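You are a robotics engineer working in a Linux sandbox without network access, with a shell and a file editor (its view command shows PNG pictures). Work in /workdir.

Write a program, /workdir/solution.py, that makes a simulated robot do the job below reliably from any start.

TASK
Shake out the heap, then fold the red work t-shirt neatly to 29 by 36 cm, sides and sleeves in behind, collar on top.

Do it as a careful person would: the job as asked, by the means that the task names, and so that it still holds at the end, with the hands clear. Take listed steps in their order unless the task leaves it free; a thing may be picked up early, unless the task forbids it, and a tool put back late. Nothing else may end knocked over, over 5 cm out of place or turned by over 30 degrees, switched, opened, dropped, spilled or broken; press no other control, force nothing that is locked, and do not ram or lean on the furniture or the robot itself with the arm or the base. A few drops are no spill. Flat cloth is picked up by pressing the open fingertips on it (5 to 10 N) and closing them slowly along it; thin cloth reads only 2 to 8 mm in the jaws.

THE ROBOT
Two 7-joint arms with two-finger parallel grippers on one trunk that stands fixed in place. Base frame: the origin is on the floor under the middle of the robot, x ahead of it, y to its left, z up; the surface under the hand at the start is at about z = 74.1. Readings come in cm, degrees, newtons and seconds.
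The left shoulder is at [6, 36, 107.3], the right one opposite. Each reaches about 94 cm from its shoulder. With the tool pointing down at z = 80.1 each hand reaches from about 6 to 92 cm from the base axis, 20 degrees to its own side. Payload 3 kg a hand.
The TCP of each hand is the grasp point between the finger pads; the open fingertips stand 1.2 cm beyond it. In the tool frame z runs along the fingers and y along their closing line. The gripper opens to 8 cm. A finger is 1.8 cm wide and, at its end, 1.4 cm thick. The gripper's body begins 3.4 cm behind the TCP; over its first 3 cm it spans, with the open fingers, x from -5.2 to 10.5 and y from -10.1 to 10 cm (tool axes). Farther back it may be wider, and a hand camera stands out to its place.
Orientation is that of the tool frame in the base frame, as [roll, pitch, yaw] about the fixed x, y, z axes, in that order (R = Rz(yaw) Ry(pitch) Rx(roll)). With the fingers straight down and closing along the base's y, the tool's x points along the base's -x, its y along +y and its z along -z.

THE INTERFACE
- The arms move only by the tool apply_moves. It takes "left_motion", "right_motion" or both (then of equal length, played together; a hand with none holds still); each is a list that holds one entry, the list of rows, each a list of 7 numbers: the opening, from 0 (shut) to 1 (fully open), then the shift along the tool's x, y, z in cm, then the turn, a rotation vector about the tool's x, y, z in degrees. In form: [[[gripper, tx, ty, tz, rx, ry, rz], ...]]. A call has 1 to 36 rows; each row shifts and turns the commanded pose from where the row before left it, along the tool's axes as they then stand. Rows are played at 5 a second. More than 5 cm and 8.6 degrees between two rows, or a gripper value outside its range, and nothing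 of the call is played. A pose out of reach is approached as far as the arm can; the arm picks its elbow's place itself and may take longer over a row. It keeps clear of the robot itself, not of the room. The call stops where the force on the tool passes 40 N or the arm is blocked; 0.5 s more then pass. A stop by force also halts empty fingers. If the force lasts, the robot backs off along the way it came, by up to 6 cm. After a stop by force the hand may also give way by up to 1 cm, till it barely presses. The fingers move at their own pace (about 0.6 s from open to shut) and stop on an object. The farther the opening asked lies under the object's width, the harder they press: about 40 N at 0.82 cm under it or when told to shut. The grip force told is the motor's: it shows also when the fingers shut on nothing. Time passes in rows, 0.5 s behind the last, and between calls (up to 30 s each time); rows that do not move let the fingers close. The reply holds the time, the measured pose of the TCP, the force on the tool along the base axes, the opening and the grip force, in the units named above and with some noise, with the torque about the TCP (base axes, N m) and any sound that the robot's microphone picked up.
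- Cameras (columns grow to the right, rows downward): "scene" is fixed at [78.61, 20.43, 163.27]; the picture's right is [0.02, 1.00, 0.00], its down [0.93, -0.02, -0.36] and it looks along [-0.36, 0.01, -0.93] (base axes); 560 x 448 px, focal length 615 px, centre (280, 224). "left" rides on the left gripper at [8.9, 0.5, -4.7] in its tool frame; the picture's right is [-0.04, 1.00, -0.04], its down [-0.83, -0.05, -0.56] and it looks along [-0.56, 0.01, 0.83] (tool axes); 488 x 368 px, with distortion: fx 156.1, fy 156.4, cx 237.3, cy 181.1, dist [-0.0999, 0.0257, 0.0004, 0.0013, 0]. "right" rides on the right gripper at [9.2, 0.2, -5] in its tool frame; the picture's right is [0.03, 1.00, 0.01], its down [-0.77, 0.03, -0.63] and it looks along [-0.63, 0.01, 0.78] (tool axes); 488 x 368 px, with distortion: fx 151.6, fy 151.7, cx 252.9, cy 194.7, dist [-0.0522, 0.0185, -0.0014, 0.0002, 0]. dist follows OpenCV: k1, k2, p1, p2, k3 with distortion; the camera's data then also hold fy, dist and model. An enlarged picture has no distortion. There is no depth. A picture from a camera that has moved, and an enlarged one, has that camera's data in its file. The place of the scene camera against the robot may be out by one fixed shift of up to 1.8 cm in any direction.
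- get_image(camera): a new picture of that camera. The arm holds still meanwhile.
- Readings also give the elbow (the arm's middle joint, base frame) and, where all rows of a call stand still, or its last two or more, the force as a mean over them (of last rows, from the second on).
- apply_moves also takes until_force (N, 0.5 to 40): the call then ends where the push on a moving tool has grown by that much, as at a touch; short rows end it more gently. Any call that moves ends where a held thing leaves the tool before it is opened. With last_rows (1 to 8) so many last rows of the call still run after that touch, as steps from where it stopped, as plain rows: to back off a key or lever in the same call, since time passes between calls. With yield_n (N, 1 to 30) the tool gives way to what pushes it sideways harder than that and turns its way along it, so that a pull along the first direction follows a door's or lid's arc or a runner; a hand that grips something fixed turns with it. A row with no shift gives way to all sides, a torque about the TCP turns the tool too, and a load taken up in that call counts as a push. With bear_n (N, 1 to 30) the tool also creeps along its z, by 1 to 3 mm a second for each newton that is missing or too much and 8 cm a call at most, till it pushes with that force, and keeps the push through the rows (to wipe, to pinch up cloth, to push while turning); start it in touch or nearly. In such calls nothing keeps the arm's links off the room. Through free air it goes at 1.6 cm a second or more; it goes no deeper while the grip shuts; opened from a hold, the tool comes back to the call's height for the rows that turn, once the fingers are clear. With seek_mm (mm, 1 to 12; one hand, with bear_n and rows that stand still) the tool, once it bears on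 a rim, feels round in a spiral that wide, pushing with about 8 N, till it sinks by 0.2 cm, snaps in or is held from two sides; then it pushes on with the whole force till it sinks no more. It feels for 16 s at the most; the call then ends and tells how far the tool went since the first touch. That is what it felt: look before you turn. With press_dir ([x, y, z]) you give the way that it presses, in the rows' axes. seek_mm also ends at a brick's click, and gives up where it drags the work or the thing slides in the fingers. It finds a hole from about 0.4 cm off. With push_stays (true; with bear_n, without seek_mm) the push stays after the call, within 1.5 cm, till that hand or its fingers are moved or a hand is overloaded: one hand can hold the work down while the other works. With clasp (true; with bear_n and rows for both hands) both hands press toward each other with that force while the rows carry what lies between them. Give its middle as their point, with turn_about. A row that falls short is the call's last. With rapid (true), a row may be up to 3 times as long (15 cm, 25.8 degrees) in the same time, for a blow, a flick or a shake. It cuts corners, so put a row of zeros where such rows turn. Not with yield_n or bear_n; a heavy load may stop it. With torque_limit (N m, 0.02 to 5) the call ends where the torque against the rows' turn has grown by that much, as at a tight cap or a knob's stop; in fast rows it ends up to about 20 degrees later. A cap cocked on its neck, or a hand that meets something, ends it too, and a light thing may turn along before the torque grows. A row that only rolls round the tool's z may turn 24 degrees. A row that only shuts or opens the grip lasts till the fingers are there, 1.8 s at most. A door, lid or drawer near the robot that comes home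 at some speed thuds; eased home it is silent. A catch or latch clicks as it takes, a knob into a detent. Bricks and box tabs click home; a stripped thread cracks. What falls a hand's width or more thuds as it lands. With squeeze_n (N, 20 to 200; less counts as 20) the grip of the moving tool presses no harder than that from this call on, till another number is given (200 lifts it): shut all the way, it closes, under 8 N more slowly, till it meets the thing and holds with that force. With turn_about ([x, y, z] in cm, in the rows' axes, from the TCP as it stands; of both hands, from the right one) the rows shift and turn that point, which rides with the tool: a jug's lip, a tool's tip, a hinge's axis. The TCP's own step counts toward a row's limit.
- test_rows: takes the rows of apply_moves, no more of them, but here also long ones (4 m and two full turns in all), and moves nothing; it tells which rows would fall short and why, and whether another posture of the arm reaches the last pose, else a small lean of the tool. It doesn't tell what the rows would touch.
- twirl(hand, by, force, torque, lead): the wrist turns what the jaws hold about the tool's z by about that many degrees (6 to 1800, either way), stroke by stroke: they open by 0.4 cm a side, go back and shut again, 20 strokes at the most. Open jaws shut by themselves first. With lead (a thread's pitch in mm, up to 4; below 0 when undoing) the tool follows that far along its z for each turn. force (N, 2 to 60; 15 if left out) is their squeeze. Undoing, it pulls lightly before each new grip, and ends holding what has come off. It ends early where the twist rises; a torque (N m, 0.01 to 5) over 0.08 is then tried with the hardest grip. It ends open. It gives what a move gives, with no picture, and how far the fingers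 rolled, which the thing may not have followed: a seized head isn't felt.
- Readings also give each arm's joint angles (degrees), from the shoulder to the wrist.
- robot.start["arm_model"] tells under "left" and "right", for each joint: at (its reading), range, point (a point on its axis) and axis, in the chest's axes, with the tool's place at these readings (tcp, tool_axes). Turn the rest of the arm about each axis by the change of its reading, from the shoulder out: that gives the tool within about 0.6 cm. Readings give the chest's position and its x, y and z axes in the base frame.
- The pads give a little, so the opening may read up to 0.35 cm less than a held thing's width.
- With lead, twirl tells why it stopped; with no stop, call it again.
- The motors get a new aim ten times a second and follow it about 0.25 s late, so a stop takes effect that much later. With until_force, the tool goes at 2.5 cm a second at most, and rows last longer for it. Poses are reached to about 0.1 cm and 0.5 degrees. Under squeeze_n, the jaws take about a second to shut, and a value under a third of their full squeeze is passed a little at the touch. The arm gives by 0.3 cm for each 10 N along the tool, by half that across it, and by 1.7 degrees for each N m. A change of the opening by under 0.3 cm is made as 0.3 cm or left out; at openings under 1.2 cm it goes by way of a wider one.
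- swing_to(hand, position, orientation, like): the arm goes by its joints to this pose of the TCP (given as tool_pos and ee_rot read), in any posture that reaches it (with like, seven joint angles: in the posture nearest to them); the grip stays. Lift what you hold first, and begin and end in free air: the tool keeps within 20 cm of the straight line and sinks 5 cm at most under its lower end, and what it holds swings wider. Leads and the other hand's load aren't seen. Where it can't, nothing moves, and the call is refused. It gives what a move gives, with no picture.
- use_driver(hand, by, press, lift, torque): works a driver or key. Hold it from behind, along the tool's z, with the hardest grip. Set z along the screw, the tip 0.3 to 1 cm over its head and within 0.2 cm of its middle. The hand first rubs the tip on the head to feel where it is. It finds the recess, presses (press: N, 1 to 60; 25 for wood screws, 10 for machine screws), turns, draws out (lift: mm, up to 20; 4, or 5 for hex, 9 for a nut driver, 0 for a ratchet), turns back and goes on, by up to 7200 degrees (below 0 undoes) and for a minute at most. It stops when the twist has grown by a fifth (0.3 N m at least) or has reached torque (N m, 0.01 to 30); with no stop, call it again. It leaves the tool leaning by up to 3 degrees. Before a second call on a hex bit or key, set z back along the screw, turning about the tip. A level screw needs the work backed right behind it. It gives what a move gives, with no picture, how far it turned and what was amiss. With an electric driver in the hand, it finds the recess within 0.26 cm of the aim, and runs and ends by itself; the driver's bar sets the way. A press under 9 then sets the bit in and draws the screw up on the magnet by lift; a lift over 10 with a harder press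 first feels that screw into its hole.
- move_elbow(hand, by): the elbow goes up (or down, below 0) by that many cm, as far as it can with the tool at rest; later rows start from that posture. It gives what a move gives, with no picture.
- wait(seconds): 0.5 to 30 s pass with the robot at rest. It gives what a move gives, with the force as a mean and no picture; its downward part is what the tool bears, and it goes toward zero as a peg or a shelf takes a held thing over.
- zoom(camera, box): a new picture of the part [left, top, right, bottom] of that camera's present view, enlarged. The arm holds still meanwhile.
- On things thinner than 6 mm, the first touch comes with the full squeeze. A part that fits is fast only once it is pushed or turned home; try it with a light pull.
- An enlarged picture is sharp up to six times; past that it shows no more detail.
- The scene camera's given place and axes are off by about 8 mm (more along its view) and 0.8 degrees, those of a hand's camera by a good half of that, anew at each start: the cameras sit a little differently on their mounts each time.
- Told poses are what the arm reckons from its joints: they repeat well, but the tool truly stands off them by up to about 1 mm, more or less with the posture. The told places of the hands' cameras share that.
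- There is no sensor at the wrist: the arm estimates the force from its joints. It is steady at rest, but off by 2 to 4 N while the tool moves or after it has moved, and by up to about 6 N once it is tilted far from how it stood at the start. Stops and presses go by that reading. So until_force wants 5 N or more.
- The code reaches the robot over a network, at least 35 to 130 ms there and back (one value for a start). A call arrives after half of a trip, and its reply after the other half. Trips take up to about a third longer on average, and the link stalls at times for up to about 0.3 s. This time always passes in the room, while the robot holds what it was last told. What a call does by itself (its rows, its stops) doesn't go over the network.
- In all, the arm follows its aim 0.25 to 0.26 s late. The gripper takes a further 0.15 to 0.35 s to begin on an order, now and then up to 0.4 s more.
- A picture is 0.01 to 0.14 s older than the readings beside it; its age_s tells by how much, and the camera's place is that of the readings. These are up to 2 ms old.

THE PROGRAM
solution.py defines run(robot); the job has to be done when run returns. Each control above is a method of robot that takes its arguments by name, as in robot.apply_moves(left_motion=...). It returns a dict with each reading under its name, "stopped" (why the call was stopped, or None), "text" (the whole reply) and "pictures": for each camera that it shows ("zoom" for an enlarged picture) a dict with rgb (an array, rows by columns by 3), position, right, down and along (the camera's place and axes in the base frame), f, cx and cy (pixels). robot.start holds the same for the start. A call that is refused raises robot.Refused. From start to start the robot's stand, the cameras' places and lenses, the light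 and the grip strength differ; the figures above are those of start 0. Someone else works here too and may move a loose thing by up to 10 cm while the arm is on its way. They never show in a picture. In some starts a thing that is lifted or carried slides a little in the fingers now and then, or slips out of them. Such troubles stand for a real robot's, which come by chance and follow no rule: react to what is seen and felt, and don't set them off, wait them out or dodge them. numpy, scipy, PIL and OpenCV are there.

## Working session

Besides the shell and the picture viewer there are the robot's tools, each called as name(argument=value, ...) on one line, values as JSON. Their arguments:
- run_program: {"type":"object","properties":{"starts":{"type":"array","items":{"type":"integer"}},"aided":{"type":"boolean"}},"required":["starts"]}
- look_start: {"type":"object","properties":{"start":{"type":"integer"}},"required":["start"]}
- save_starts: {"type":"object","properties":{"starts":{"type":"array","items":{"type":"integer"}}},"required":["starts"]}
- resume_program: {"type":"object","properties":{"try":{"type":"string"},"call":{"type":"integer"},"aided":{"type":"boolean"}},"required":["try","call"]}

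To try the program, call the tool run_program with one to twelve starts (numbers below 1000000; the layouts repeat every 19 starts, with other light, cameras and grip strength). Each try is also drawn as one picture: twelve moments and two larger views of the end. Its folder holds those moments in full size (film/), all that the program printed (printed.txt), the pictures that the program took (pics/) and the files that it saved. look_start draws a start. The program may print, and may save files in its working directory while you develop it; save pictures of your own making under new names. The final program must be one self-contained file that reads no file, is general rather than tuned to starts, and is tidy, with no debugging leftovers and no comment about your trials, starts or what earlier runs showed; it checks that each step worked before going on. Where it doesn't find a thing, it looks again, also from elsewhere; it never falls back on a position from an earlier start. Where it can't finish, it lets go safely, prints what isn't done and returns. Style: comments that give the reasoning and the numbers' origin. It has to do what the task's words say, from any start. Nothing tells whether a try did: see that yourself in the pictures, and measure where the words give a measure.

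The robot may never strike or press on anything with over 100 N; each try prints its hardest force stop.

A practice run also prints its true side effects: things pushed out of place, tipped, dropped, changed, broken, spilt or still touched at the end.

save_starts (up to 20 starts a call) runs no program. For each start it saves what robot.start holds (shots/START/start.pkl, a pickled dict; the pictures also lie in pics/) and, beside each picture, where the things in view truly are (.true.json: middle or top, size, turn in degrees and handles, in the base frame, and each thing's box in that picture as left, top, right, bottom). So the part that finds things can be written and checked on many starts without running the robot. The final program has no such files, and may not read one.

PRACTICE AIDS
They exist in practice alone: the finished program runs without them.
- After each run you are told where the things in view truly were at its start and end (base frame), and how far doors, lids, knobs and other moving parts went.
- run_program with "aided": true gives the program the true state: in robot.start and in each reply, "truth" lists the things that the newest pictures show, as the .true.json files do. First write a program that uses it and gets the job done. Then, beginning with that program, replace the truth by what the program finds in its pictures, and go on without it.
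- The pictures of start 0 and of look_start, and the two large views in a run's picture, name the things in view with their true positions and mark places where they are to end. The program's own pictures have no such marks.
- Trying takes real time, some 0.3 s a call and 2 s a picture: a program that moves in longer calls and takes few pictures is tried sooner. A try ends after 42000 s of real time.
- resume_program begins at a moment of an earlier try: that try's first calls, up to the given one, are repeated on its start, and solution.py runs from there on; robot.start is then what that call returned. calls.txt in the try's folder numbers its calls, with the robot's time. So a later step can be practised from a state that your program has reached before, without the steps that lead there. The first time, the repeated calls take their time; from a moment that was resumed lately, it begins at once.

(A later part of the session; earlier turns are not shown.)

```bash
cd /workdir && cat src/d_job.py
```

```text
# ---------------------------------------------------------------- where to pinch

def tip(view, direction, near=None, inset=3.0):
    """Where to pinch the cloth's outermost point in a direction (within 7 cm of a place, if one
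    is given), and the heading from that point into the cloth."""
    points = view.points if near is None else view.points[np.linalg.norm(view.points - near, axis=1) < 7]
    if len(points) == 0:
        raise Mishap("there is no cloth where a corner should lie")
    end = points[np.argmax(points @ direction)]
    inward = unit(view.points[np.linalg.norm(view.points - end, axis=1) < 7].mean(0) - end)
    return end + inset * inward, heading(inward)


def rim(view, near, inset=2.5):
    """The point nearest to a place that lies just so far inside the cloth's outline."""
    points = view.grid.points(np.abs(view.depth - inset) < 0.2)
    return points[np.argmin(np.linalg.norm(points - near, axis=1))]


def line_grips(view, point, yaw, inset=2.5):
    """Grips on both ends of a straight line across the cloth; its heading points to the left hand's end."""
    line = point + np.arange(-100, 100, 0.1)[:, None] * along(yaw)
    line = line[(view.grid.at(view.depth, line) > inset) & (line.min(1) > 2)]
    if len(line) < 150:
        raise Mishap("the fold line misses the cloth")
    return {"left": (line[-1], yaw), "right": (line[0], yaw)}


def span(points):
    return float(np.linalg.norm(np.subtract(points["left"], points["right"])[:2]))


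def crowded(points):
    """Whether the hands are so nearly one behind the other that the arms are in each other's way."""
    return len(points) == 2 and points["left"][1] - points["right"][1] < 28


# ---------------------------------------------------------------- handling cloth

PINCH = 5.0         # opening for a pinch: it gathers a pleat half as high, about the length of the pads
HOLDING = 0.08      # least gap that tells of cloth in the jaws: empty they read 0.0, two layers 0.35
RAPID = 14.5        # cm a row for shakes; the interface allows 15
LOW = 2.2           # height of the TCP when cloth is put down: the fingertips stay 1 cm off the table


class Hands:
    """Pinching, carrying and letting go of cloth."""

    def __init__(self, arms):
        self.arms = arms

    def grip_axes(self, hand, point, yaw, least_lean=0):
        """Tool axes for a pinch that closes across the heading yaw, or None if the point is out of reach.
        Far out the tool has to lean, by 20 degrees at most for its camera's sake, and so to turn outward."""
        out = self.arms.outward(hand, point)
        for lean, share in ((0, 1), (5, 1), (10, 1), (15, 1), (20, 1), (20, 0.6), (20, 0.3), (20, 0)):
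            axes = tool(out + share * wrap(yaw - out, 180), max(lean, least_lean))
            if min(point) > 0.5 and self.arms.spare_reach(hand, [*point, TIP], axes) > 0:
                return axes
        return None

    def carry(self, hand, point, yaw=None):
        """The pose in which a hand holds cloth at a point: the higher and farther, the more it leans out."""
        out = self.arms.outward(hand, point)
        yaw = out if yaw is None else yaw
        for lean in np.arange(np.clip(point[2] - 28, 0, 75), 91, 5):
            if self.arms.spare_reach(hand, point, tool(yaw, lean, out)) > 1.5:
                break
        return dict(at=np.array(point, float), axes=tool(yaw, lean, out))

    def holding(self, points, yaws=None, **pace):
        """A waypoint that holds cloth at a point for each hand named."""
        return {**{hand: self.carry(hand, points[hand], yaws and yaws[hand]) for hand in points}, **pace}

    def yaws(self):
        return {hand: heading(self.arms.axes(hand)[:, 1]) - 90 for hand in HANDS}

    def places(self):
        return {hand: self.arms.position(hand)[:2] for hand in HANDS}

    def reaches(self, hand, point):
        """Whether a hand can hold cloth at a point over the table."""
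        return 2 <= point[0] <= 62 and self.arms.spare_reach(hand, point, self.carry(hand, point)["axes"]) > 1

    def stations(self, points, height):
        """Places over the cloth near the points, where each arm is at ease and clear of the other."""
        points = {hand: np.array(point[:2], float) for hand, point in points.items()}
        if crowded(points):
            points = {"left": points["left"] + [0, 14], "right": points["right"] - [0, 22]}
        for hand, point in points.items():
            shoulder = self.arms.shoulder(hand)[:2]
            points[hand] = np.array([*(shoulder + unit(point - shoulder) * np.clip(np.linalg.norm(point - shoulder), 40, 72)), height])
        return points

    def pinch(self, grips):
        """Presses the open fingertips on the cloth and closes them along it. grips: hand -> (point, yaw)."""
        arms = self.arms
        points = {hand: grips[hand][0] for hand in grips}
        # Close behind the left hand, the right one leans its wrist out from under the left forearm.
        leans = {"left": 0, "right": 20 if crowded(points) and span(points) < 32 else 0}
        axes = {hand: self.grip_axes(hand, *grips[hand], leans[hand]) for hand in grips}
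        if any(a is None for a in axes.values()):
            raise Mishap("a place to pinch is out of reach")
        # Heights of the TCP at which the fingertips, 1.8 cm wide, just touch the table.
        floor = {hand: TIP * abs(axes[hand][2, 2]) + 0.9 * abs(axes[hand][2, 0]) for hand in grips}

        def above(hand, distance):
            return np.array([*points[hand], floor[hand]]) - distance * axes[hand][:, 2]

        for hand, station in sorted(self.stations(points, 22).items(), reverse=True):
            arms.swing(hand, station, axes[hand])
        arms.move({hand: dict(at=above(hand, 9), opening=PINCH) for hand in grips})
        arms.play({hand: dict(at=above(hand, 0.9)) for hand in grips})
        # The arm gives 0.3 cm for 10 N, so aiming at the table presses flat cloth with about 7 N.
        if arms.play({hand: dict(at=above(hand, 0.03)) for hand in grips}, step=0.3, until_force=9):
            arms.play({hand: dict(at=above(hand, max(arms.position(hand)[2] - floor[hand] - 0.35, 0.03))) for hand in grips})
        # Fingers that close on the bare table chatter hard; where they came down beside the cloth, they hover.
        bare = [hand for hand in grips if arms.position(hand)[2] < floor[hand] + 0.11]
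        if bare:
            log("  BARE", bare)
            arms.play({hand: dict(at=above(hand, 0.18)) for hand in bare})
        if arms.play(*({hand: dict(opening=gap) for hand in grips} for gap in (3.4, 1.8, 0))):
            arms.play({hand: dict(at=arms.position(hand) + [0, 0, 0.1], opening=0) for hand in grips}, {"rows": 4})
        self.check_hold(grips)

    def check_hold(self, hands):
        for hand in hands:
            if self.arms.gap(hand) < HOLDING:
                raise Mishap(f"the {hand} hand holds no cloth")

    def release(self, hands):
        """Opens the fingers where they are and lifts them clear."""
        arms = self.arms
        arms.play({hand: dict(opening=3.5) for hand in hands})
        stations = self.stations({hand: arms.position(hand) for hand in hands}, 18)
        arms.play({hand: dict(at=arms.position(hand) - 5 * arms.axes(hand)[:, 2]) for hand in hands},
                  {**{hand: dict(at=stations[hand]) for hand in hands}, "step": 8})

    def shake(self, pose):
        """Waypoints for two quick jerks down and up again; each pauses for a row, or its corner would be cut."""
        return [{**{hand: dict(at=pose[hand]["at"] - [0, 0, drop]) for hand in HANDS if hand in pose}, "step": RAPID}
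                for drop in (12, 12, 0, 0, 12, 12, 0, 0)]

    def hang(self, width, depth, slack, yaws=None, middle=42):
        """Lifts the shirt between both hands, draws its top edge taut and shakes it. Returns that edge's length."""
        arms = self.arms

        def pose(height, **pace):
            return self.holding({"right": [22, middle - width / 2, height], "left": [22, middle + width / 2, height]}, yaws, **pace)
        arms.move({hand: dict(at=arms.position(hand) - 4 * arms.axes(hand)[:, 2]) for hand in HANDS},
                  pose(30, step=7), pose(depth + 14, step=9))
        self.check_hold(HANDS)
        pull = np.array([0, slack / 2, 0])
        arms.play({"left": dict(at=arms.aim("left")[0] + pull), "right": dict(at=arms.aim("right")[0] - pull)}, step=0.5, until_force=6)
        self.check_hold(HANDS)
        log("  TAUT", round(width, 1), round(span(self.places()), 1))
        width = max(width, span(self.places()) - 1.5)
        arms.move(pose(depth + 14), *self.shake(pose(depth + 14)))
        return width

    def fling(self, ends, ahead, depth, yaws=None):
        """Lays down what hangs from both hands, which come to rest at the ends. They swing it ahead, drop for
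        two rows (a third of its period) so that its lower edge lands at the far end of the swing, and draw it back."""
        top = 1.16 * depth
        far = {hand: next((out for out in np.arange(depth + 3, 0, -1.0) if self.reaches(hand, [*(ends[hand] + out * ahead), top])), 0)
               for hand in HANDS}

        def pose(out, height, step=RAPID):
            # A hand that can't reach as far as the other waits out there till that one has come back.
            outs = {hand: min(out, far[hand] - 0.27 * (top - height)) for hand in HANDS}
            log("    LAY", *(np.array([*(ends[hand] + outs[hand] * ahead), height]) for hand in HANDS))
            return self.holding({hand: [*(ends[hand] + outs[hand] * ahead), height] for hand in HANDS}, yaws, step=step)
        out = max(far.values())
        back = np.linspace((out - 3.5, top - 13), (4, 5), round(depth / 9) + 1)
        self.arms.move(pose(out, top, 9), pose(out - 1.5, top - 5.5), *(pose(*point) for point in back), pose(0, LOW, 3))
        self.check_hold(HANDS)
        self.release(HANDS)


# ---------------------------------------------------------------- the job

WIDTH, LENGTH = 29.0, 36.0


def shoulder_point(across):
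    """A point of the pattern just inside the shoulder's edge."""
    return np.array([across, np.interp(abs(across), *zip(NECK, SLEEVE)) - 2.8])


class Flat:
    """The shirt spread out with its collar to the left, measured from its hem and its two sides."""

    def __init__(self, view):
        outline = resample(view.grid.outline(view.cloth), 1.0)
        self.hem, self.heading = straight_side(outline, 90)
        self.length = np.max(outline @ along(self.heading)) - self.hem
        body = outline[np.abs(outline @ along(self.heading) - self.hem - 19) < 15]       # below the armpits
        (near, inward), (far, back) = straight_side(body, 0), straight_side(body, 180)
        self.width = np.ptp(body @ along(self.heading - 90))
        self.skews = wrap(inward + 90 - self.heading), wrap(back - 90 - self.heading)
        self.near = np.percentile(body[:, 0], 10)
        log("  FLAT", np.array([self.hem, self.heading, self.length, self.width, *self.skews, self.near]))
        self.square = max(np.abs(self.skews)) < 7 and 40 < self.width < 50 and abs(self.length - 68) < 4


class Packet:
    """The shirt folded in half with that crease at the back, measured from the crease and the print's middle."""

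    def __init__(self, view):
        outline = resample(view.grid.outline(view.cloth), 0.5)
        offset, self.heading = straight_side(outline, 180)
        self.axes = np.stack([along(self.heading - 90), along(self.heading)])      # to the left, to the collar
        middle = np.median((view.grid.points(view.pale) if view.face_up else view.points) @ self.axes[0])
        self.origin = np.array([middle, offset]) @ self.axes
        x, y = ((outline - self.origin) @ self.axes.T).T
        self.length = y[np.abs(x) < 12].max()
        self.sides = {side: np.median((side * x)[(side * x > 0) & (np.abs(y - 16) < 11)]) for side in (1, -1)}
        self.box = sorted(cv2.minAreaRect(outline.astype(np.float32))[1])
        self.fill = view.area / np.prod(self.box)
        log("  PACKET", self.origin, np.array([self.heading, self.length, *self.sides.values()]), "box", np.array(self.box), "fill", round(self.fill, 2))


class Job:
    def __init__(self, robot):
        self.arms = Arms(robot)
        self.eyes = Eyes(self.arms)
        self.hands = Hands(self.arms)
        self.stage = "loose"
        self.spreads = 0        # how often in a row it has been spread out

    def park(self):
        frame = self.arms.frame
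        if np.linalg.norm(frame.to_base(self.arms.position("right")) - [40, -52, 112]) > 2:
            self.arms.swing("right", frame.from_base([40, -52, 112]), frame.axes.T @ tool(80, 62))

    def look(self):
        self.park()
        self.arms.swing("left", [31, 48, 64], tool(180, 22, 0))
        return self.eyes.top_view()

    def prepare(self):
        arms = self.arms
        self.park()
        arms.swing("left", [60, 27, 66], tool(180, 22, 0))
        if not self.eyes.survey():
            raise Mishap("no shirt")
        spot = [16, 80]
        arms.swing("left", [*spot, 22], tool(0))
        arms.move({"left": dict(at=[*spot, 3.5])})
        arms.play({"left": dict(at=[*spot, -1.5])}, step=0.14, until_force=6)
        arms.frame.origin[2] += arms.position("left")[2] - TIP
        arms.move({"left": dict(at=[*spot, 22])})
        log("TABLE", np.round(arms.frame.origin, 2).tolist(), heading(arms.frame.axes[:, 0]), self.eyes.deep, self.eyes.clutter)

    def rope(self, grip):
        """Shakes the shirt from one pinch and lays it along the table, its tail to the right. Returns its length."""
        arms, hands = self.arms, self.hands
        log("ACT rope")
        hands.pinch({"left": grip})
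        top = np.array([24.0, 34.0, 92.0])
        pose = hands.holding({"left": top}, step=10)
        start = arms.position("left")
        arms.move({"left": dict(at=start + [0, 0, 4])}, hands.holding({"left": [*(0.4 * start + 0.6 * top)[:2], 45]}, step=10),
                  pose, *hands.shake(pose))
        hands.check_hold(["left"])
        hanging = self.eyes.hanging("right", "left")
        length = np.clip(top[2] - hanging[:, 2].min(), 35, 80) if len(hanging) else 75
        log("  HANG", top, "L", round(length, 1))
        first = 45 - length / 2
        arms.move(hands.holding({"left": [16, first, length + 7]}), hands.holding({"left": [15, 100 - first, 3]}), step=8)
        hands.check_hold(["left"])
        return length

    def shake_out(self, grip):
        """Ropes the shirt, takes both ends of the rope and lays the shirt out between them."""
        arms, hands = self.arms, self.hands
        self.stage, self.spreads = "loose", 0
        if self.rope(grip) < 58:
            hands.release(["left"])
            view = self.look()
            mark(view, [tip(view, along(-90))[0]])
            self.rope(tip(view, along(-90)))
        log("ACT stretch")
        arms.swing("right", [14, 16, 42], tool(45))
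        view = self.eyes.top_view("right", Grid((-12, -12), (60, 80)))
        mark(view, [tip(view, along(-90))[0]])
        hands.pinch({"right": tip(view, along(-90))})
        width = span(hands.places()) - 1
        width = hands.hang(width, 48, max(82 - width, 2))
        left = min(12 + width, self.eyes.clutter[1] - 6)
        hands.fling({"right": np.array([7.0, left - width]), "left": np.array([7.0, left])}, along(0), 48)

    def exposed(self, view, layout, point):
        """Whether a point of the pattern lies on seen cloth, with no other part of the shirt over or under it."""
        flat = layout.spread(point)
        twin = layout.to_pattern(layout.mirror(flat))
        alone = PATTERN_GRID.at(PATTERN_DEPTH, twin)[0] < -3 or np.linalg.norm(twin - point) < 12
        return alone and view.grid.at(view.depth, layout.place(point))[0] > -2

    def corner_grip(self, view, layout, corner):
        """Pinch point and heading at the seen corner nearest to one of the pattern."""
        place = layout.place(corner)
        distances = np.linalg.norm(view.points - place, axis=1)
        return tip(view, unit(place - view.points[distances < distances.min() + 14].mean(0)), place)

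    def can_spread(self, grips):
        """Whether two grips are about as far apart as hem and shoulder, and each is in its hand's reach."""
        line = grips["left"][0] - grips["right"][0]
        log("   SIDE", grips["left"][0], grips["right"][0], round(np.linalg.norm(line), 1), round(heading(line)))
        return (44 < np.linalg.norm(line) < 70 and 20 < heading(line) < 130
                and all(self.hands.grip_axes(hand, *grips[hand]) is not None for hand in grips))

    def fitted_side(self, view, layout):
        """Grips on the hem's corner (right hand) and the shoulder (left hand) of one side, or None."""
        for side in (1, -1):
            hem, shoulder = np.array([side * (HEM[0] - 2), 2]), shoulder_point(side * 20.5)
            if (self.exposed(view, layout, hem) and self.exposed(view, layout, shoulder)
                    and layout.beyond(layout.place(shoulder)) > 15):
                right, left = self.corner_grip(view, layout, [side * HEM[0], 0]), rim(view, layout.place(shoulder))
                grips = {"right": right, "left": (left, heading(left - right[0]))}
                if self.can_spread(grips):
                    return grips
        return None

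    def far_side(self, view, flat):
        """The same grips on the far side of the spread shirt, or None."""
        right = tip(view, along(-45))[0]
        lane = view.points[np.abs(view.points[:, 0] - flat.near - 41) < 1]
        if len(lane) == 0:
            return None
        left = rim(view, lane[np.argmax(lane[:, 1])] - [0, 3])
        grips = {"right": (right, heading(left - right)), "left": (left, heading(left - right))}
        return grips if self.can_spread(grips) else None

    def loose_grip(self, view, layout):
        """Where to pick the shirt up for a shake: best by a sleeve, from which a corner of the hem hangs lowest."""
        options = [(rim(view, layout.place(point)), 0) for point in (shoulder_point(28), shoulder_point(-28))
                   if layout and self.exposed(view, layout, point) and layout.beyond(layout.place(point)) > 20]
        if view.area > 1000:
            options.append(tip(view, along(-90)))
        tips = [tip(view, along(angle)) for angle in range(0, 360, 10)]
        options += sorted(tips, key=lambda grip: np.sum(np.linalg.norm(view.points - grip[0], axis=1) < 9))
        for grip in options:
            if self.hands.grip_axes("left", *grip) is not None:
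                return grip
        raise Mishap("no part of the shirt is in reach")

    def spread(self, grips):
        arms, hands = self.arms, self.hands
        log("ACT spread")
        self.spreads += 1
        hands.pinch(grips)
        width = span(hands.places()) - 2
        width = hands.hang(width, 56, max(62 - width, 2))
        near = {hand: min(4.5, arms.shoulder(hand)[0] + 36.5) for hand in HANDS}
        hands.fling({"right": np.array([near["right"], 9]), "left": np.array([near["left"], 9 + width])}, along(0), 56)
        self.stage = "spread"

    def fold_in_half(self, view, flat):
        hands = self.hands
        log("ACT half_fold")
        grips = line_grips(view, (flat.hem + flat.length * (1 - LENGTH / NECK[1])) * along(flat.heading), flat.heading - 90, 2.2)
        mark(view, [g[0] for g in grips.values()])
        hands.pinch(grips)
        yaws = {hand: yaw + 90 - grips[hand][1] for hand, yaw in hands.yaws().items()}
        width = hands.hang(span(hands.places()) - 2, LENGTH, 6, yaws, 30)
        hands.fling({"right": np.array([39.0, 30 - width / 2]), "left": np.array([39.0, 30 + width / 2])}, along(180), LENGTH, yaws)
        self.stage = "halved"

    def tuck(self, view, packet, side):
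        arms, hands = self.arms, self.hands
        log("ACT tuck", side)
        across = WIDTH / 2 - 1.1 if side == 1 else WIDTH - 0.9 - packet.sides[1]
        grips = {hand: (packet.origin + [side * across, distance] @ packet.axes, packet.heading - 180)
                 for hand, distance in (("left", 3.0), ("right", packet.length - 8.5))}
        mark(view, [g[0] for g in grips.values()])
        hands.pinch(grips)
        yaw = hands.yaws()["left"]

        def pose(inward, height, **pace):
            left, right = ([*(grips[hand][0] + [-side * inward, pull] @ packet.axes), height + TIP]
                           for hand, pull in zip(HANDS, (-0.5, 0.5)))
            return {"left": hands.carry("left", left, yaw), "right": dict(at=right), **pace}
        arms.move(pose(1.5, 4), pose(19, 23), pose(23, 24, step=2), {"rows": 3},
                  *(pose(*point, step=3) for point in ((17, 17), (9.5, 11), (3.5, 5.5), (0, 1.8))))
        hands.check_hold(HANDS)
        hands.release(HANDS)
        self.stage = "one side in" if side == 1 else "folded"

    def step(self):
        """Looks at the shirt and does what comes next. Returns True when the job is done."""
        view = self.look()
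        if self.stage in ("halved", "one side in", "folded"):
            packet = Packet(view)
            if view.face_up and abs(packet.length - LENGTH) < 4:
                if self.stage == "folded":
                    return True
                return self.tuck(view, packet, 1 if self.stage == "halved" else -1)
        grips = None
        if self.stage == "spread" and view.area > 2300:
            flat = Flat(view)
            if view.face_up and flat.square:
                return self.fold_in_half(view, flat)
            grips = self.far_side(view, flat)
        layout = fit_layout(view)
        mark(view, layout.place(resample(PATTERN, 0.5)), (255, 255, 0), line=True)
        log("  FIT", layout.parameters, "size", round(layout.size, 3), "misfit", round(layout.misfit, 2))
        if layout.misfit > 1.0 or view.area < 1500:
            layout = None
        grips = grips or layout and self.fitted_side(view, layout)
        if grips and self.spreads < 6:
            mark(view, [g[0] for g in grips.values()])
            return self.spread(grips)
        grip = self.loose_grip(view, layout)
        mark(view, [grip[0]])
        return self.shake_out(grip)

    def let_go(self):
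        """Lowers whatever the hands hold onto the free part of the table, and opens them."""
        arms, hands = self.arms, self.hands
        holding = [hand for hand in HANDS if HOLDING < arms.gap(hand) < 2 and arms.position(hand)[2] > 12]
        if holding:
            places = {"left": [22, 62, 8], "right": [18, 22, 8]}
            arms.play(hands.holding({hand: [*places[hand][:2], max(arms.position(hand)[2], 45)] for hand in holding}),
                      hands.holding({hand: places[hand] for hand in holding}), step=7)
        busy = [hand for hand in HANDS if arms.gap(hand) < 3 or arms.position(hand)[2] < 12]
        if busy:
            hands.release(busy)


def run(robot):
    job = Job(robot)
    job.prepare()
    mishaps = 0
    for _ in range(STEPS):
        try:
            if job.step():
                return portrait(job)
            mishaps = 0
        except (Mishap, robot.Refused) as trouble:
            log("MISHAP", trouble)
            job.let_go()
            mishaps += 1
            if mishaps > 2:
                job.stage = "loose"
        if _time.time() - _T0 > LIMIT + {"loose": 0, "spread": 900}.get(job.stage, 2500): break
    job.let_go(); job.look()
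STEPS, LIMIT = 20, 3000
```

```bash
cd /workdir && cat src/a_core.py src/b_eyes.py
```

```text
import cv2
import numpy as np
from scipy import ndimage, optimize
from scipy.spatial.transform import Rotation

HANDS = ("left", "right")
SHOULDER = {"left": np.array([6.0, 36.0, 107.3]), "right": np.array([6.0, -36.0, 107.3])}
NOMINAL_TOP = 74.1      # told height of the table; the true one is felt at the start
TIP = 1.2               # the fingertips stand this far beyond the TCP
JAW = 8.0               # full opening
PX = 4.0                # pixels per cm in the top views


class Mishap(Exception):
    """A step went wrong: the hands let go, and a new look decides how to go on."""


# ---------------------------------------------------------------- geometry

def turn(axis, degrees):
    return Rotation.from_euler(axis, degrees, degrees=True).as_matrix()


def unit(v):
    return np.asarray(v, float) / max(np.linalg.norm(v), 1e-9)


def heading(v):
    return float(np.degrees(np.arctan2(v[1], v[0])))


def along(degrees):
    return np.array([np.cos(np.radians(degrees)), np.sin(np.radians(degrees))])


def wrap(degrees, period=360.0):
    return (degrees + period / 2) % period - period / 2


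def tool(yaw=0.0, lean=0.0, toward=None):
    """Tool axes: fingers down, closing across the heading `yaw`, the camera behind them,
    and then the fingertips swung out by `lean` toward a heading (`yaw` if none is given)."""
    toward = yaw if toward is None else toward
    return turn("z", toward) @ turn("y", -lean) @ turn("z", yaw - toward) @ np.diag([-1.0, 1.0, -1.0])


class Frame:
    """Axes of the table: origin at the front right corner of its top, x into its depth,
    y along its front edge to the left, z up. All planning is done in these axes."""

    def __init__(self, origin, yaw):
        self.origin, self.axes = np.array(origin, float), turn("z", yaw)

    def to_base(self, p):
        return np.asarray(p, float) @ self.axes.T + self.origin

    def from_base(self, p):
        return (np.asarray(p, float) - self.origin) @ self.axes


# ---------------------------------------------------------------- pictures

def project(camera, points):
    """Pixels of base-frame points; points that the lens can't show land outside the picture."""
    d = np.asarray(points, float) - camera["position"]
    depth = np.maximum(d @ camera["along"], 1e-3)
    x, y = d @ camera["right"] / depth, d @ camera["down"] / depth
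    r2 = np.minimum(x * x + y * y, 9.0)
    k1, k2, p1, p2, k3 = (0,) * 5 if camera.get("dist") is None else camera["dist"]
    radial = 1 + k1 * r2 + k2 * r2 ** 2 + k3 * r2 ** 3
    x, y = (x * radial + 2 * p1 * x * y + p2 * (r2 + 2 * x * x),
            y * radial + p1 * (r2 + 2 * y * y) + 2 * p2 * x * y)
    pixels = np.stack([camera["cx"] + camera["f"] * x - 0.5,
                       camera["cy"] + camera.get("fy", camera["f"]) * y - 0.5], -1)
    pixels[r2 >= 9.0] = -100
    return pixels


def sample(picture, points):
    """The picture's colours at a grid of base-frame points, and which of them it shows."""
    pixels = project(picture, points).astype(np.float32)
    rows, columns = picture["rgb"].shape[:2]
    seen = (pixels >= 0).all(-1) & (pixels[..., 0] <= columns - 1) & (pixels[..., 1] <= rows - 1)
    rgb = cv2.remap(np.ascontiguousarray(picture["rgb"]), pixels[..., 0], pixels[..., 1], cv2.INTER_LINEAR,
                    borderMode=cv2.BORDER_REPLICATE)
    return rgb, seen


def chroma(rgb):
    """Redness and greenness as log ratios: shade drops out, and a colour cast is a mere offset."""
    log = np.log(cv2.GaussianBlur(rgb.astype(np.float32), (0, 0), 0.8) + 4.0)
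    return np.stack([log[..., 0] - log[..., 1], log[..., 1] - (log[..., 0] + log[..., 2]) / 2], -1)


def disc(radius_cm):
    size = 2 * int(round(radius_cm * PX)) + 1
    return cv2.getStructuringElement(cv2.MORPH_ELLIPSE, (size, size))


def morph(mask, operation, radius_cm):
    return cv2.morphologyEx(mask.astype(np.uint8), operation, disc(radius_cm)) > 0


def signed_distance(mask):
    """Distance to the mask's outline in cm: above 0 inside, below 0 outside."""
    return np.where(mask, ndimage.distance_transform_edt(mask) - 0.5, 0.5 - ndimage.distance_transform_edt(~mask)) / PX


def largest(mask, weight=None):
    """The connected part of a mask with the most pixels (or the most weight)."""
    labels, count = ndimage.label(mask)
    if count == 0:
        return mask
    sums = ndimage.sum(mask if weight is None else weight, labels, np.arange(1, count + 1))
    return labels == 1 + np.argmax(sums)


class Grid:
    """A raster over a plane, PX cells to the cm: rows along the first axis, columns along the second."""

    def __init__(self, low, high):
        self.low = np.array(low, float)
        self.x, self.y = np.meshgrid(*(np.arange(a, b, 1 / PX) for a, b in zip(low, high)), indexing="ij")
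        self.shape = self.x.shape

    def level(self, z):
        return np.stack([self.x, self.y, np.full(self.shape, float(z))], -1)

    def points(self, mask):
        return np.argwhere(mask) / PX + self.low

    def at(self, image, points):
        cells = (np.asarray(points, float).reshape(-1, 2) - self.low) * PX
        return ndimage.map_coordinates(image, cells.T, output=float, order=1, mode="nearest")

    def outline(self, mask):
        contours, _ = cv2.findContours(mask.astype(np.uint8), cv2.RETR_EXTERNAL, cv2.CHAIN_APPROX_NONE)
        return max(contours, key=len)[:, 0, ::-1] / PX + self.low

    def fill(self, polygon):
        cells = np.round((np.asarray(polygon) - self.low)[:, ::-1] * PX).astype(np.int32)
        return cv2.fillPoly(np.zeros(self.shape, np.uint8), [cells], 1) > 0


# ---------------------------------------------------------------- arms

class Arms:
    """Moves the hands through poses given in the table's axes."""

    def __init__(self, robot):
        self.robot, self.state = robot, robot.start
        self.frame = Frame([0, 0, NOMINAL_TOP], 0.0)
        self.opening = {hand: JAW for hand in HANDS}
        self.aims = {}      # commanded poses in the base frame, where known: rows count from these

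    def call(self, name, **arguments):
        reply = getattr(self.robot, name)(**arguments)
        self.state = {**self.state, **reply}        # a one-handed call tells of that hand alone
        return reply

    def position(self, hand):
        return self.frame.from_base(self.state[hand + "_tool_pos"])

    def axes(self, hand):
        return self.frame.axes.T @ turn("xyz", self.state[hand + "_ee_rot"])

    def aim(self, hand):
        """The pose that the hand is told to hold. After a stop, that is the measured one."""
        if hand not in self.aims:
            return self.position(hand), self.axes(hand)
        return self.frame.from_base(self.aims[hand][0]), self.frame.axes.T @ self.aims[hand][1]

    def gap(self, hand):
        return self.state[hand + "_finger_gap"]

    def shoulder(self, hand):
        return self.frame.from_base(SHOULDER[hand])

    def outward(self, hand, point):
        """Heading from the hand's shoulder to a point."""
        return heading(np.asarray(point)[:2] - self.shoulder(hand)[:2])

    def spare_reach(self, hand, point, axes):
        """How many cm the arm has left at a pose. From arm_model: the wrist lies 20.7 cm behind the
        TCP and 8.8 cm to the side, and 71.9 cm from the shoulder when the arm is quite straight."""
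        d = np.asarray(point) - 20.7 * axes[:, 2] - self.shoulder(hand)
        axial = d @ axes[:, 2]
        return 70.0 - np.hypot(axial, np.linalg.norm(d - axial * axes[:, 2]) - 8.8)

    def track(self, waypoints, step):
        """One pose a row for each hand named. A waypoint maps a hand to a dict with any of
        at, axes and opening; it may also set its own step (cm a row) and least number of rows."""
        now = {hand: dict(zip(("at", "axes"), self.aim(hand)), opening=self.opening[hand])
               for hand in HANDS if any(hand in waypoint for waypoint in waypoints)}
        poses = {hand: [] for hand in now}
        for waypoint in waypoints:
            goal = {hand: {**now[hand], **waypoint.get(hand, {})} for hand in now}
            shift = {hand: np.asarray(goal[hand]["at"], float) - now[hand]["at"] for hand in now}
            spin = {hand: Rotation.from_matrix(now[hand]["axes"].T @ goal[hand]["axes"]).as_rotvec() for hand in now}
            # The interface allows 8.6 degrees for each 5 cm of a row: a radian weighs as 34 cm.
            length = max(max(np.linalg.norm(shift[hand]), 34 * np.linalg.norm(spin[hand])) for hand in now)
            count = max(waypoint.get("rows", 1), int(np.ceil(length / waypoint.get("step", step))))
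            for hand in now:
                poses[hand] += [(now[hand]["at"] + shift[hand] * k / count,
                                 now[hand]["axes"] @ Rotation.from_rotvec(spin[hand] * k / count).as_matrix(),
                                 goal[hand]["opening"]) for k in range(1, count + 1)]
            now = goal
        return poses

    def rows(self, hand, poses):
        (at, axes), rows = self.aim(hand), []
        for next_at, next_axes, opening in poses:
            spin = Rotation.from_matrix(axes.T @ next_axes).as_rotvec(degrees=True)
            rows.append(np.round([opening / JAW, *(axes.T @ (next_at - at)), *spin], 4).tolist())
            at, axes = next_at, next_axes
        return rows

    def play(self, *waypoints, step=4.8, **options):
        """Plays the waypoints, 36 rows a call. Returns why they ended early, or None."""
        poses = self.track(waypoints, step)
        for first in range(0, len(next(iter(poses.values()))), 36):
            part = {hand: poses[hand][first:first + 36] for hand in poses}
            rows = {hand: self.rows(hand, part[hand]) for hand in part}
            table = np.concatenate(list(rows.values()))
            rapid = (np.linalg.norm(table[:, 1:4], axis=1).max() > 4.99
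                     or np.linalg.norm(table[:, 4:], axis=1).max() > 8.55)
            reply = self.call("apply_moves", **{hand + "_motion": [rows[hand]] for hand in rows},
                              **options, **({"rapid": True} if rapid else {}))
            # A row out of reach ends a two-handed call without a stop.
            short = any(np.linalg.norm(part[hand][-1][0] - self.position(hand)) > (3 if rapid else 1.5) for hand in part)
            for hand in part:
                at, axes, self.opening[hand] = part[hand][-1]
                self.aims[hand] = self.frame.to_base(at), self.frame.axes @ axes
                if short or reply["stopped"]:
                    del self.aims[hand]
            if short or reply["stopped"]:
                return reply["stopped"] or "a hand fell short of its aim"
        return None

    def move(self, *waypoints, **options):
        """Plays waypoints that have to be reached."""
        why = self.play(*waypoints, **options)
        if why:
            raise Mishap(why)

    def swing(self, hand, at, axes):
        """Takes an empty hand to a pose by its joints, into the plain elbow-up posture.
        That also undoes whatever the elbow has drifted to during earlier rows."""
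        at, axes = self.frame.to_base(at), self.frame.axes @ axes
        outward = heading(at - SHOULDER[hand])
        sign = -1 if hand == "left" else 1          # the arms are mirror images
        roll = wrap(-sign * (heading(axes[:, 1]) - 90 - outward) + 45) - 45     # its range is -209 to 119
        # The search for a way is a random one, so a refusal is worth another try.
        for _ in range(4):
            try:
                self.call("swing_to", hand=hand, position=at.tolist(), like=[sign * outward, 0, 0, 110, 0, 60, roll],
                          orientation=Rotation.from_matrix(axes).as_euler("xyz", degrees=True).tolist())
            except self.robot.Refused:
                continue
            self.aims[hand] = at, axes
            return
        raise Mishap(f"the {hand} arm finds no way")


# ---------------------------------------------------------------- seeing

RED = 0.28      # redness over grey: the shirt has 0.5 to 0.9, the mat -0.15 or less, walls and floor under 0.15


class View:
    """The table from above: its colours, the shirt's outline and the pale print on it."""

    def __init__(self, grid, rgb, cloth, pale):
        self.grid, self.rgb, self.cloth, self.pale = grid, rgb, cloth, pale
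        self.points = grid.points(cloth)
        self.area = len(self.points) / PX ** 2
        self.depth = signed_distance(cloth)
        self.face_up = pale.sum() / PX ** 2 > 30       # the print on the chest covers about 60 cm2


class Eyes:
    """The hands' cameras. The fixed camera shows only a part of the table and is often behind an arm."""

    def __init__(self, arms):
        self.arms, self.mount, self.grey = arms, {}, {}
        for hand in HANDS:
            picture = arms.state["pictures"][hand]
            axes = turn("xyz", arms.state[hand + "_ee_rot"])
            self.mount[hand] = {**picture, **{key: np.asarray(picture[key]) @ axes for key in ("right", "down", "along")},
                                "position": (np.asarray(picture["position"]) - arms.state[hand + "_tool_pos"]) @ axes}
            # The white gripper fills the picture's lowest rows: it tells this camera's colour cast.
            self.grey[hand] = np.median(chroma(picture["rgb"])[-15:, 100:-100], axis=(0, 1))
        self.deep = self.clutter = self.grid = None

    def camera(self, hand):
        """The hand's camera as it stands now, in the base frame."""
        axes, mount = turn("xyz", self.arms.state[hand + "_ee_rot"]), self.mount[hand]
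        return {**mount, **{key: axes @ mount[key] for key in ("right", "down", "along")},
                "position": axes @ mount["position"] + self.arms.state[hand + "_tool_pos"]}

    def colours(self, hand, points):
        """Takes an enlarged picture of a grid of points: their colours, chroma over grey, and which are seen."""
        points = self.arms.frame.to_base(points)
        size = np.array(self.mount[hand]["rgb"].shape[1::-1])
        pixels = project({**self.camera(hand), "dist": None}, points[::8, ::8]).reshape(-1, 2)
        pixels = pixels[((pixels >= 0) & (pixels < size)).all(1)]
        box = [*np.maximum(pixels.min(0) - 6, 0), *np.minimum(pixels.max(0) + 6, size)] if len(pixels) > 20 else [0, 0, *size]
        picture = self.arms.call("zoom", camera=hand, box=[int(b) for b in box])["pictures"]["zoom"]
        rgb, seen = sample(picture, points)
        return rgb, chroma(rgb) - self.grey[hand], seen

    def survey(self):
        """Finds the table's edges and the corner where other things stand, and sets the table's axes.
        Returns False if no heap on a mat is in view."""
        grid = Grid((5, -55), (135, 125))
        _, tint, seen = self.colours("left", grid.level(0))
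        heap = largest(morph(seen & (tint[..., 0] > RED), cv2.MORPH_OPEN, 2.0))
        if heap.sum() < 150 * PX ** 2:
            return False
        near = morph(heap, cv2.MORPH_DILATE, 5.0)
        mat = np.median(tint[morph(near, cv2.MORPH_DILATE, 8.0) & ~near], axis=0)
        likeness = np.where(near, 1, np.clip(tint @ mat / (mat @ mat), 0, 1) * seen)
        middle = grid.points(heap).mean(0)

        # Turned the right way, the mat's edges are the sharpest steps in the means of rows and columns.
        local = Grid((-62, -62), (62, 62))
        ticks, band, best = local.x[:, 0], np.abs(local.x[:, 0]) < 22, None
        for yaw in np.arange(-25, 25.1, 0.5):
            axes = turn("z", yaw)[:2, :2]
            steps = []
            for x, y in ((local.x[:, band][:, ::4], local.y[:, band][:, ::4]), (local.x[band][::4].T, local.y[band][::4].T)):
                profile = grid.at(likeness, np.stack([x, y], -1) @ axes.T + middle).reshape(x.shape).mean(1)
                steps.append(ndimage.gaussian_filter1d(profile, 2.0, order=1))
            edges = [steps[0] * (ticks < 0), steps[1] * (ticks < 0), -steps[0] * (ticks > 0)]
            score = sum(edge.max() for edge in edges)
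            if best is None or score > best[0]:
                best = score, yaw, axes, [ticks[edge.argmax()] for edge in edges]
        _, yaw, axes, (front, right, back) = best
        corner = middle + axes @ [front, right]
        self.deep = back - front

        # Whatever else is on the table stands at the back left; keep the front right corner of that area.
        other = (grid.points(morph(seen & (likeness < 0.1), cv2.MORPH_OPEN, 1.0)) - corner) @ axes
        other = other[(other[:, 0] > 5) & (other[:, 0] < self.deep - 5) & (other[:, 1] > 25 - right)]
        self.clutter = other.min(0) if len(other) else np.array([self.deep, 120.0])
        self.arms.frame = Frame([*corner, NOMINAL_TOP], yaw)
        self.grid = Grid((-12, -12), (self.deep + 2, 130))
        return True

    def top_view(self, hand="left", grid=None):
        """What lies on the table, as that hand sees it from where it is."""
        grid = grid or self.grid
        rgb, tint, seen = self.colours(hand, grid.level(0.5))
        free = seen & (grid.x < self.deep) & ~((grid.x > self.clutter[0] - 2) & (grid.y > self.clutter[1] - 2))
        red = morph(free & (tint[..., 0] > RED), cv2.MORPH_OPEN, 0.3)
        top = free & (grid.x > 1) & (grid.y > 1) & (grid.x < self.deep - 2)
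        bare = top & ~morph(red, cv2.MORPH_DILATE, 2.0)
        mat = np.median(tint[bare], axis=0) if bare.any() else np.array([-0.25, 0.2])
        green = tint @ mat / (mat @ mat) > 0.5
        # The print is neither red nor green, and counts as cloth where red lies round it.
        cloth = red | (top & ~green & ndimage.binary_fill_holes(morph(red, cv2.MORPH_CLOSE, 4.0)))
        cloth = largest(morph(cloth, cv2.MORPH_OPEN, 0.5), red)
        cloth |= ndimage.binary_fill_holes(cloth) & ~morph(green, cv2.MORPH_OPEN, 0.8)
        pale = morph(cloth, cv2.MORPH_ERODE, 0.8) & ~red
        if red.any():
            pale &= rgb[..., 1] > 1.4 * np.median(rgb[red][:, 1])
        return View(grid, rgb, cloth, pale)

    def hanging(self, hand, holder):
        """Outline points of what hangs from the other hand, on the upright plane through that hand."""
        top = self.arms.position(holder)
        sight = unit((top - self.arms.frame.from_base(self.camera(hand)["position"]))[:2])
        across = np.array([-sight[1], sight[0], 0.0])
        grid = Grid((-25, -15), (25, top[2] + 5))
        _, tint, seen = self.colours(hand, [*top[:2], 0] + grid.x[..., None] * across + grid.y[..., None] * [0, 0, 1])
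        red = morph(seen & (tint[..., 0] > RED + 0.1), cv2.MORPH_OPEN, 0.5)
        points = grid.points(largest(morph(red, cv2.MORPH_CLOSE, 1.0)))
        return [*top[:2], 0] + points[:, :1] * across + points[:, 1:] * [0, 0, 1]
```

```bash
cd /workdir && cat src/c_shirt.py src/z_debug.py; ls runs/012_start0; for d in runs/012_*; do echo == $d; grep -E "PACKET|FLAT|MISHAP" $d/log.txt | cut -c1-200; done
```

```text
# ---------------------------------------------------------------- the shirt's shape

# Half the outline of the t-shirt lying flat, in cm across from its middle and up from the hem.
HEM, ARMPIT, CUFF, SLEEVE, NECK = (22.5, 0.0), (23.0, 39.8), (28.3, 40.3), (35.8, 54.0), (7.7, 69.3)
HALF = np.array([HEM, ARMPIT, CUFF, SLEEVE, NECK, (3.5, 67.4)])
PATTERN = np.concatenate([HALF, HALF[::-1] * [-1, 1]])


def resample(polygon, spacing):
    """Evenly spaced points round a closed polygon."""
    closed = np.concatenate([polygon, polygon[:1]])
    run = np.concatenate([[0], np.cumsum(np.linalg.norm(np.diff(closed, axis=0), axis=1))])
    stations = np.arange(0, run[-1], spacing)
    return np.stack([np.interp(stations, run, closed[:, k]) for k in (0, 1)], -1)


PATTERN_GRID = Grid((-70, -35), (70, 105))
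PATTERN_DEPTH = signed_distance(PATTERN_GRID.fill(PATTERN))
PATTERN_RIM = np.concatenate([PATTERN, resample(PATTERN, 3.0)])


class Layout:
    """The shirt lying flat but for one straight crease that runs roughly along the table's front edge.
    Parameters: the hem's middle (2), the heading from hem to collar, the size,
    the crease's distance from the origin and the heading of its normal, which points to the cloth."""

    def __init__(self, parameters):
        self.parameters = np.asarray(parameters, float)
        x, y, self.heading, self.size, self.offset, normal = parameters
        self.origin, self.normal = np.array([x, y]), along(normal)
        self.axes = np.stack([along(self.heading - 90), along(self.heading)])
        self.misfit = np.inf

    def spread(self, points):
        """Where points of the pattern would lie without the crease."""
        return self.origin + self.size * np.asarray(points, float) @ self.axes

    def to_pattern(self, points):
        return (np.asarray(points, float) - self.origin) @ self.axes.T / self.size

    def beyond(self, points):
        """Distance of table points from the crease, on the cloth's side."""
        return np.asarray(points) @ self.normal - self.offset

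    def mirror(self, points):
        return points - 2 * self.beyond(points)[..., None] * self.normal

    def place(self, points):
        """Where points of the pattern lie."""
        flat = self.spread(points)
        return np.where(self.beyond(flat)[..., None] < 0, self.mirror(flat), flat)

    def errors(self, view, outline):
        """How far the seen outline is from the modelled one, and how far the model sticks out of the cloth."""
        inside = np.maximum(*(PATTERN_GRID.at(PATTERN_DEPTH, self.to_pattern(points))
                              for points in (outline, self.mirror(outline))))
        return np.concatenate([np.minimum(inside, self.beyond(outline)),
                               np.minimum(view.grid.at(view.depth, self.place(PATTERN_RIM)), 0)])


def straight_side(outline, facing):
    """The line along the longest straight stretch of one side of an outline: its distance from the origin
    and the heading of its normal, which points into the cloth and lies within 30 degrees of `facing`."""
    def support(normal):
        distance = outline @ along(normal)
        return distance < np.percentile(distance, 8) + 1.5
    normal = max(facing + np.arange(-30.0, 31.0), key=lambda normal: support(normal).sum())
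    line = cv2.fitLine(outline[support(normal)].astype(np.float32), cv2.DIST_L1, 0, 0.01, 0.01).ravel()
    normal += wrap(heading(line[:2]) - 90 - normal, 180)
    return float(line[2:] @ along(normal)), normal


def fit_layout(view):
    """The layout that best explains the outline: a coarse search over all headings and
    crease positions, and then least squares from the best few."""
    outline = resample(view.grid.outline(view.cloth), 2.0)
    offset, normal = straight_side(outline, 0)
    out, side = along(normal), along(normal + 90)
    middle = (np.max(outline @ side) + np.min(outline @ side)) / 2
    reach = np.max(outline @ out)
    guesses = []
    for angle in range(0, 360, 6):
        corners = Layout([0, 0, angle, 1, 0, 0]).spread(PATTERN)
        # The part that lies farthest from the crease is taken as the unfolded one.
        start = ((reach - np.max(corners @ out)) * out
                 + (middle - (np.max(corners @ side) + np.min(corners @ side)) / 2) * side)
        options = [Layout([*(start + a * out + b * side), angle, 1, offset, normal])
                   for a in (-2, 0, 2, 5) for b in (-4, -2, 0, 2, 4)]
        costs = [np.minimum(np.abs(option.errors(view, outline)), 4).mean() for option in options]
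        guesses.append((min(costs), options[int(np.argmin(costs))].parameters))

    def residuals(parameters):
        # Sizes differ by some percent only. Many small terms keep the robust loss from discounting that.
        return np.append(Layout(parameters).errors(view, outline), np.full(100, 7 * (parameters[3] - 1)))

    layouts = []
    for _, guess in sorted(guesses, key=lambda guess: guess[0])[:8]:
        layout = Layout(optimize.least_squares(residuals, guess, loss="cauchy", f_scale=0.7,
                                               x_scale=[1, 1, 2, 0.03, 1, 1], max_nfev=40).x)
        layout.misfit = np.minimum(np.abs(layout.errors(view, outline)), 4).mean()
        layouts.append(layout)
    return min(layouts, key=lambda layout: layout.misfit)


# ================================================================ DEBUG (development only)
import time as _time, pickle as _pickle, traceback as _tb
_T0 = _time.time(); _LOG = None; _N = [0]; _TRUTH = [None]; _V = [0]; _ARMS = [None]
def log(*a):
    global _LOG
    if _LOG is None: _LOG = open("log.txt", "w")
    with np.printoptions(precision=1, suppress=True, linewidth=200):
        print(*a, file=_LOG, flush=True)
def _r(v): return np.round(np.asarray(v, float), 1).tolist()
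_call = Arms.call
def _dcall(self, name, **kw):
    _ARMS[0] = self
    who = "/".join(f.name for f in _tb.extract_stack()[-6:-1] if not f.name.startswith(("_", "<")) and f.name not in ("run", "move", "colours"))
    try:
        rep = _call(self, name, **kw)
    except Exception as e:
        log("REFUSED", name, who, e); raise
    _N[0] += 1
    s = self.state
    opts = {k: v for k, v in kw.items() if not k.endswith("motion") and k not in ("position", "orientation", "like")}
    n = [len(v[0]) for k, v in kw.items() if k.endswith("motion")]
    log(f"[{_N[0]}] {name} {who} {n} {opts} t={s['t']:.1f} real={_time.time()-_T0:.0f}", ("STOP " + rep["stopped"]) if rep.get("stopped") else "")
    extra = [l for l in rep["text"].split("\n") if not l.startswith(("t:", "left_", "right_", "chest", "left joints", "right joints", "stopped", "stops so far", "taken"))]
    if extra and name != "zoom": log("     TEXT", extra)
    if name in ("apply_moves", "swing_to", "wait"):
        for h in HANDS:
            if h + "_motion" in kw or kw.get("hand") == h:
                log("     ", h[0], _r(self.position(h)), "F", s[h + "_ft_force"], "gap", s[h + "_finger_gap"], "q", [int(q) for q in s[h + "_joint angles"]])
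    for t in rep.get("truth", []) or []:
        if "shirt" in t["name"]:
            d = dict(c=_r(self.frame.from_base(t["own_corners"])), neck=_r(self.frame.from_base(t["neck"])), open=t["lies_open"], top=float(round(t["top_z"] - self.frame.origin[2], 1)),
                     **{k: v for k, v in t.items() if k not in ("own_corners", "neck", "lies_open", "top_z", "name", "box", "centre", "corners")})
            if d != _TRUTH[0]: log("      T", d)
            _TRUTH[0] = d
    return rep
Arms.call = _dcall
_tv = Eyes.top_view
def _dtv(self, *a, **k):
    v = _tv(self, *a, **k); _V[0] += 1; v.name = f"v{_V[0]:02d}_c{_N[0]}"
    log("  VIEW", v.name, "area", round(v.area), "pale", round(v.pale.sum() / PX ** 2, 1))
    _pickle.dump(dict(low=v.grid.low, shape=v.grid.shape, rgb=cv2.imencode(".png", v.rgb)[1], cloth=np.packbits(v.cloth), pale=np.packbits(v.pale), truth=_TRUTH[0],
                      origin=self.arms.frame.origin, axes=self.arms.frame.axes, deep=self.deep, clutter=self.clutter, grey=self.grey), open(v.name + ".pkl", "wb"))
    v.im = v.rgb[..., ::-1].copy()
    cs, _ = cv2.findContours(v.cloth.astype(np.uint8), cv2.RETR_LIST, cv2.CHAIN_APPROX_NONE)
    cv2.drawContours(v.im, cs, -1, (0, 255, 255), 1)
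    v.im = np.ascontiguousarray(v.im[::-1, ::-1])
    if _TRUTH[0]:
        for p, l in zip(_TRUTH[0]["c"] + [_TRUTH[0]["neck"]], ["h0", "h1", "s2", "s3", "n"]): mark(v, [p[:2]], (255, 255, 255), l)
    mark(v, [[self.deep, 0], [0, 0], [0, 130]], (255, 128, 0), line=True)
    mark(v, [[self.deep, self.clutter[1]], self.clutter, [self.clutter[0], 130]], (255, 128, 0), line=True)
    return v
Eyes.top_view = _dtv
def mark(v, pts, col=(255, 0, 255), label=None, line=False):
    if not hasattr(v, "im"): return
    px = [(int(v.grid.shape[1] - 1 - (p[1] - v.grid.low[1]) * PX), int(v.grid.shape[0] - 1 - (p[0] - v.grid.low[0]) * PX)) for p in pts]
    if line: cv2.polylines(v.im, [np.array(px, np.int32)], False, col, 1)
    else:
        for p in px: cv2.circle(v.im, p, 3, col, -1)
    if label: cv2.putText(v.im, label, (px[0][0] + 4, px[0][1] - 4), 0, 0.5, col, 1)
    cv2.imwrite(v.name + ".jpg", v.im)
def portrait(job):
    a = job.arms
    a.swing("left", [14, 52, 30], tool(-70, 10))
    cv2.imwrite("portrait.jpg", a.call("zoom", camera="left", box=[90, 20, 400, 250])["pictures"]["zoom"]["rgb"][..., ::-1])
_run = run
def run(robot):
    try:
        _run(robot)
    except Exception:
        log(_tb.format_exc()); print(_tb.format_exc()[-400:])
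    print("real", round(_time.time() - _T0))
calls.txt
film
film.png
log.txt
pics
portrait.jpg
printed.txt
solution.py
v01_c9.jpg
v01_c9.pkl
v02_c19.jpg
v02_c19.pkl
v03_c33.jpg
v03_c33.pkl
v04_c43.jpg
v04_c43.pkl
v05_c57.jpg
v05_c57.pkl
v06_c73.jpg
v06_c73.pkl
v07_c89.jpg
v07_c89.pkl
v08_c104.jpg
v08_c104.pkl
v09_c117.jpg
v09_c117.pkl
v10_c130.jpg
v10_c130.pkl
== runs/012_start0
  FLAT [ 9.  89.1 65.9 44.1  0.1 -0.6  3.5]
  FLAT [ 8.1 92.9 66.4 45.4 -1.3 -2.9  3. ]
  PACKET [41.2 30.8] [180.   33.5  23.2  23.5] box [33.8 50.5] fill 0.88
  PACKET [41.8 32.2] [180.   34.   15.   23.2] box [34.1 40.6] fill 0.89
  PACKET [42.  30.1] [182.   34.3  17.1  13.2] box [30.9 35. ] fill 0.91
== runs/012_start1
  FLAT [ 9.1 89.6 66.8 44.5  1.4 -0.4  2.2]
  PACKET [39.6 28.4] [177.   35.7  26.4  28.5] box [36.  61.2] fill 0.77
  PACKET [40.6 29.3] [176.3  35.8  14.1  29.3] box [36. 47.] fill 0.79
  PACKET [40.4 27.2] [175.6  35.8  15.5  16.5] box [32.3 36. ] fill 0.92
== runs/012_start10
  FLAT [ 13.2  78.1  62.4  42.5   9.2 -11.9   2. ]
  FLAT [ 7.5 92.7 66.5 44.  -4.5 -6.3  1. ]
  FLAT [  6.9  87.7  66.   43.5   1.2 -10.2   1.3]
  FLAT [ 4.1 89.4 65.4 41.8  0.6 -3.1  1. ]
== runs/012_start11
  FLAT [ 12.7  89.9  61.6  46.7  -3.5 -10.   -0.8]
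  FLAT [ -1.3 100.4  64.8  52.  -10.4 -12.7   2.2]
  FLAT [ 8.7 84.2 65.8 47.   5.8  3.   1.5]
  PACKET [40.3 30. ] [179.2  34.6  24.9  25.3] box [34.8 54.2] fill 0.84
  PACKET [41.4 31.1] [179.5  34.7  13.8  24.2] box [34.7 40. ] fill 0.88
  PACKET [41.5 29.5] [179.8  35.2  14.9  15.5] box [30.9 35.5] fill 0.93
== runs/012_start13
MISHAP the left hand holds no cloth
== runs/012_start17
  FLAT [10.7 90.4 65.9 43.6  0.7 -2.7 -0.6]
  PACKET [39.3 29.8] [179.2  35.1  27.6  22.4] box [35.5 54. ] fill 0.84
  PACKET [40.3 31. ] [179.2  35.1  15.7  21.3] box [35.9 38.2] fill 0.9
  PACKET [40.8 29.7] [179.   35.9  16.7  13.4] box [30.8 36.5] fill 0.91
== runs/012_start18
  FLAT [ 7.5 91.7 67.3 46.6 -2.5 -3.1  1.8]
  PACKET [41.2 28.7] [180.   35.5  28.5  24.8] box [35.8 58. ] fill 0.83
MISHAP stopped in row 4 (left hand): the held thing left the tool; the commanded pose is now the measured one
  PACKET [28.8 26.4] [201.4  25.7  16.   14.2] box [26.2 48.4] fill 0.67
== runs/012_start3
  FLAT [10.6 86.7 67.5 45.   0.6  0.2  0.4]
  FLAT [ 7.8 93.7 67.8 45.4 -3.7 -1.2  2.8]
  PACKET [39.7 29.8] [178.   35.5  22.5  24.9] box [36.2 49.8] fill 0.87
  PACKET [40.  31.5] [180.   35.5  14.7  24.5] box [35.7 40.5] fill 0.89
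  PACKET [40.4 28.8] [181.   35.   17.   13.8] box [31.2 36.4] fill 0.9
== runs/012_start4
MISHAP stopped in row 4 (left hand): the held thing left the tool; the commanded pose is now the measured one
== runs/012_start5
  FLAT [10.9 83.2 65.6 44.2  5.  -3.3  1.5]
  PACKET [40.3 28.9] [177.8  34.5  27.5  24.6] box [34.7 56.5] fill 0.84
  PACKET [40.7 30.8] [179.2  34.8  13.8  24.4] box [35. 41.] fill 0.88
  PACKET [40.5 28.5] [178.3  34.4  15.   15.5] box [30.9 34.8] fill 0.94
== runs/012_start7
  FLAT [ 7.2 99.9 64.5 42.3 -9.9  4.5  6.5]
  FLAT [ 8.  78.4 65.5 47.7  0.9 -1.8 -0.8]
  FLAT [  5.  104.3  66.6  42.9 -12.8   0.6   5.5]
  FLAT [ 5.4 89.  66.8 43.1  2.6  2.5  0.3]
  FLAT [ 6.9 92.2 67.1 46.2 -2.7 -0.6  1.2]
  PACKET [40.9 30.1] [179.4  35.7  27.2  30. ] box [35.8 59.8] fill 0.82
  PACKET [41.9 31.2] [178.1  36.1  13.6  29.4] box [36.8 48.1] fill 0.77
  PACKET [41.9 30.3] [179.   36.5  14.1  17.1] box [31.6 37.5] fill 0.9
== runs/012_start8
  FLAT [ 11.6  84.4  63.   42.4   2.4 -15.3  -1.2]
  FLAT [ 7.1 94.4 68.7 44.7 -1.5 -0.4  1.8]
  FLAT [ 8.2 89.  67.8 46.3 -0.2 -1.   1.3]
  PACKET [40.7 30.6] [178.9  35.5  24.1  26.3] box [35.7 54.1] fill 0.85
  PACKET [40.7 31.9] [179.   35.5  14.9  26.3] box [36.  43.2] fill 0.87
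  PACKET [40.7 30.7] [181.4  35.9  16.2  14.6] box [31.2 36. ] fill 0.93
```

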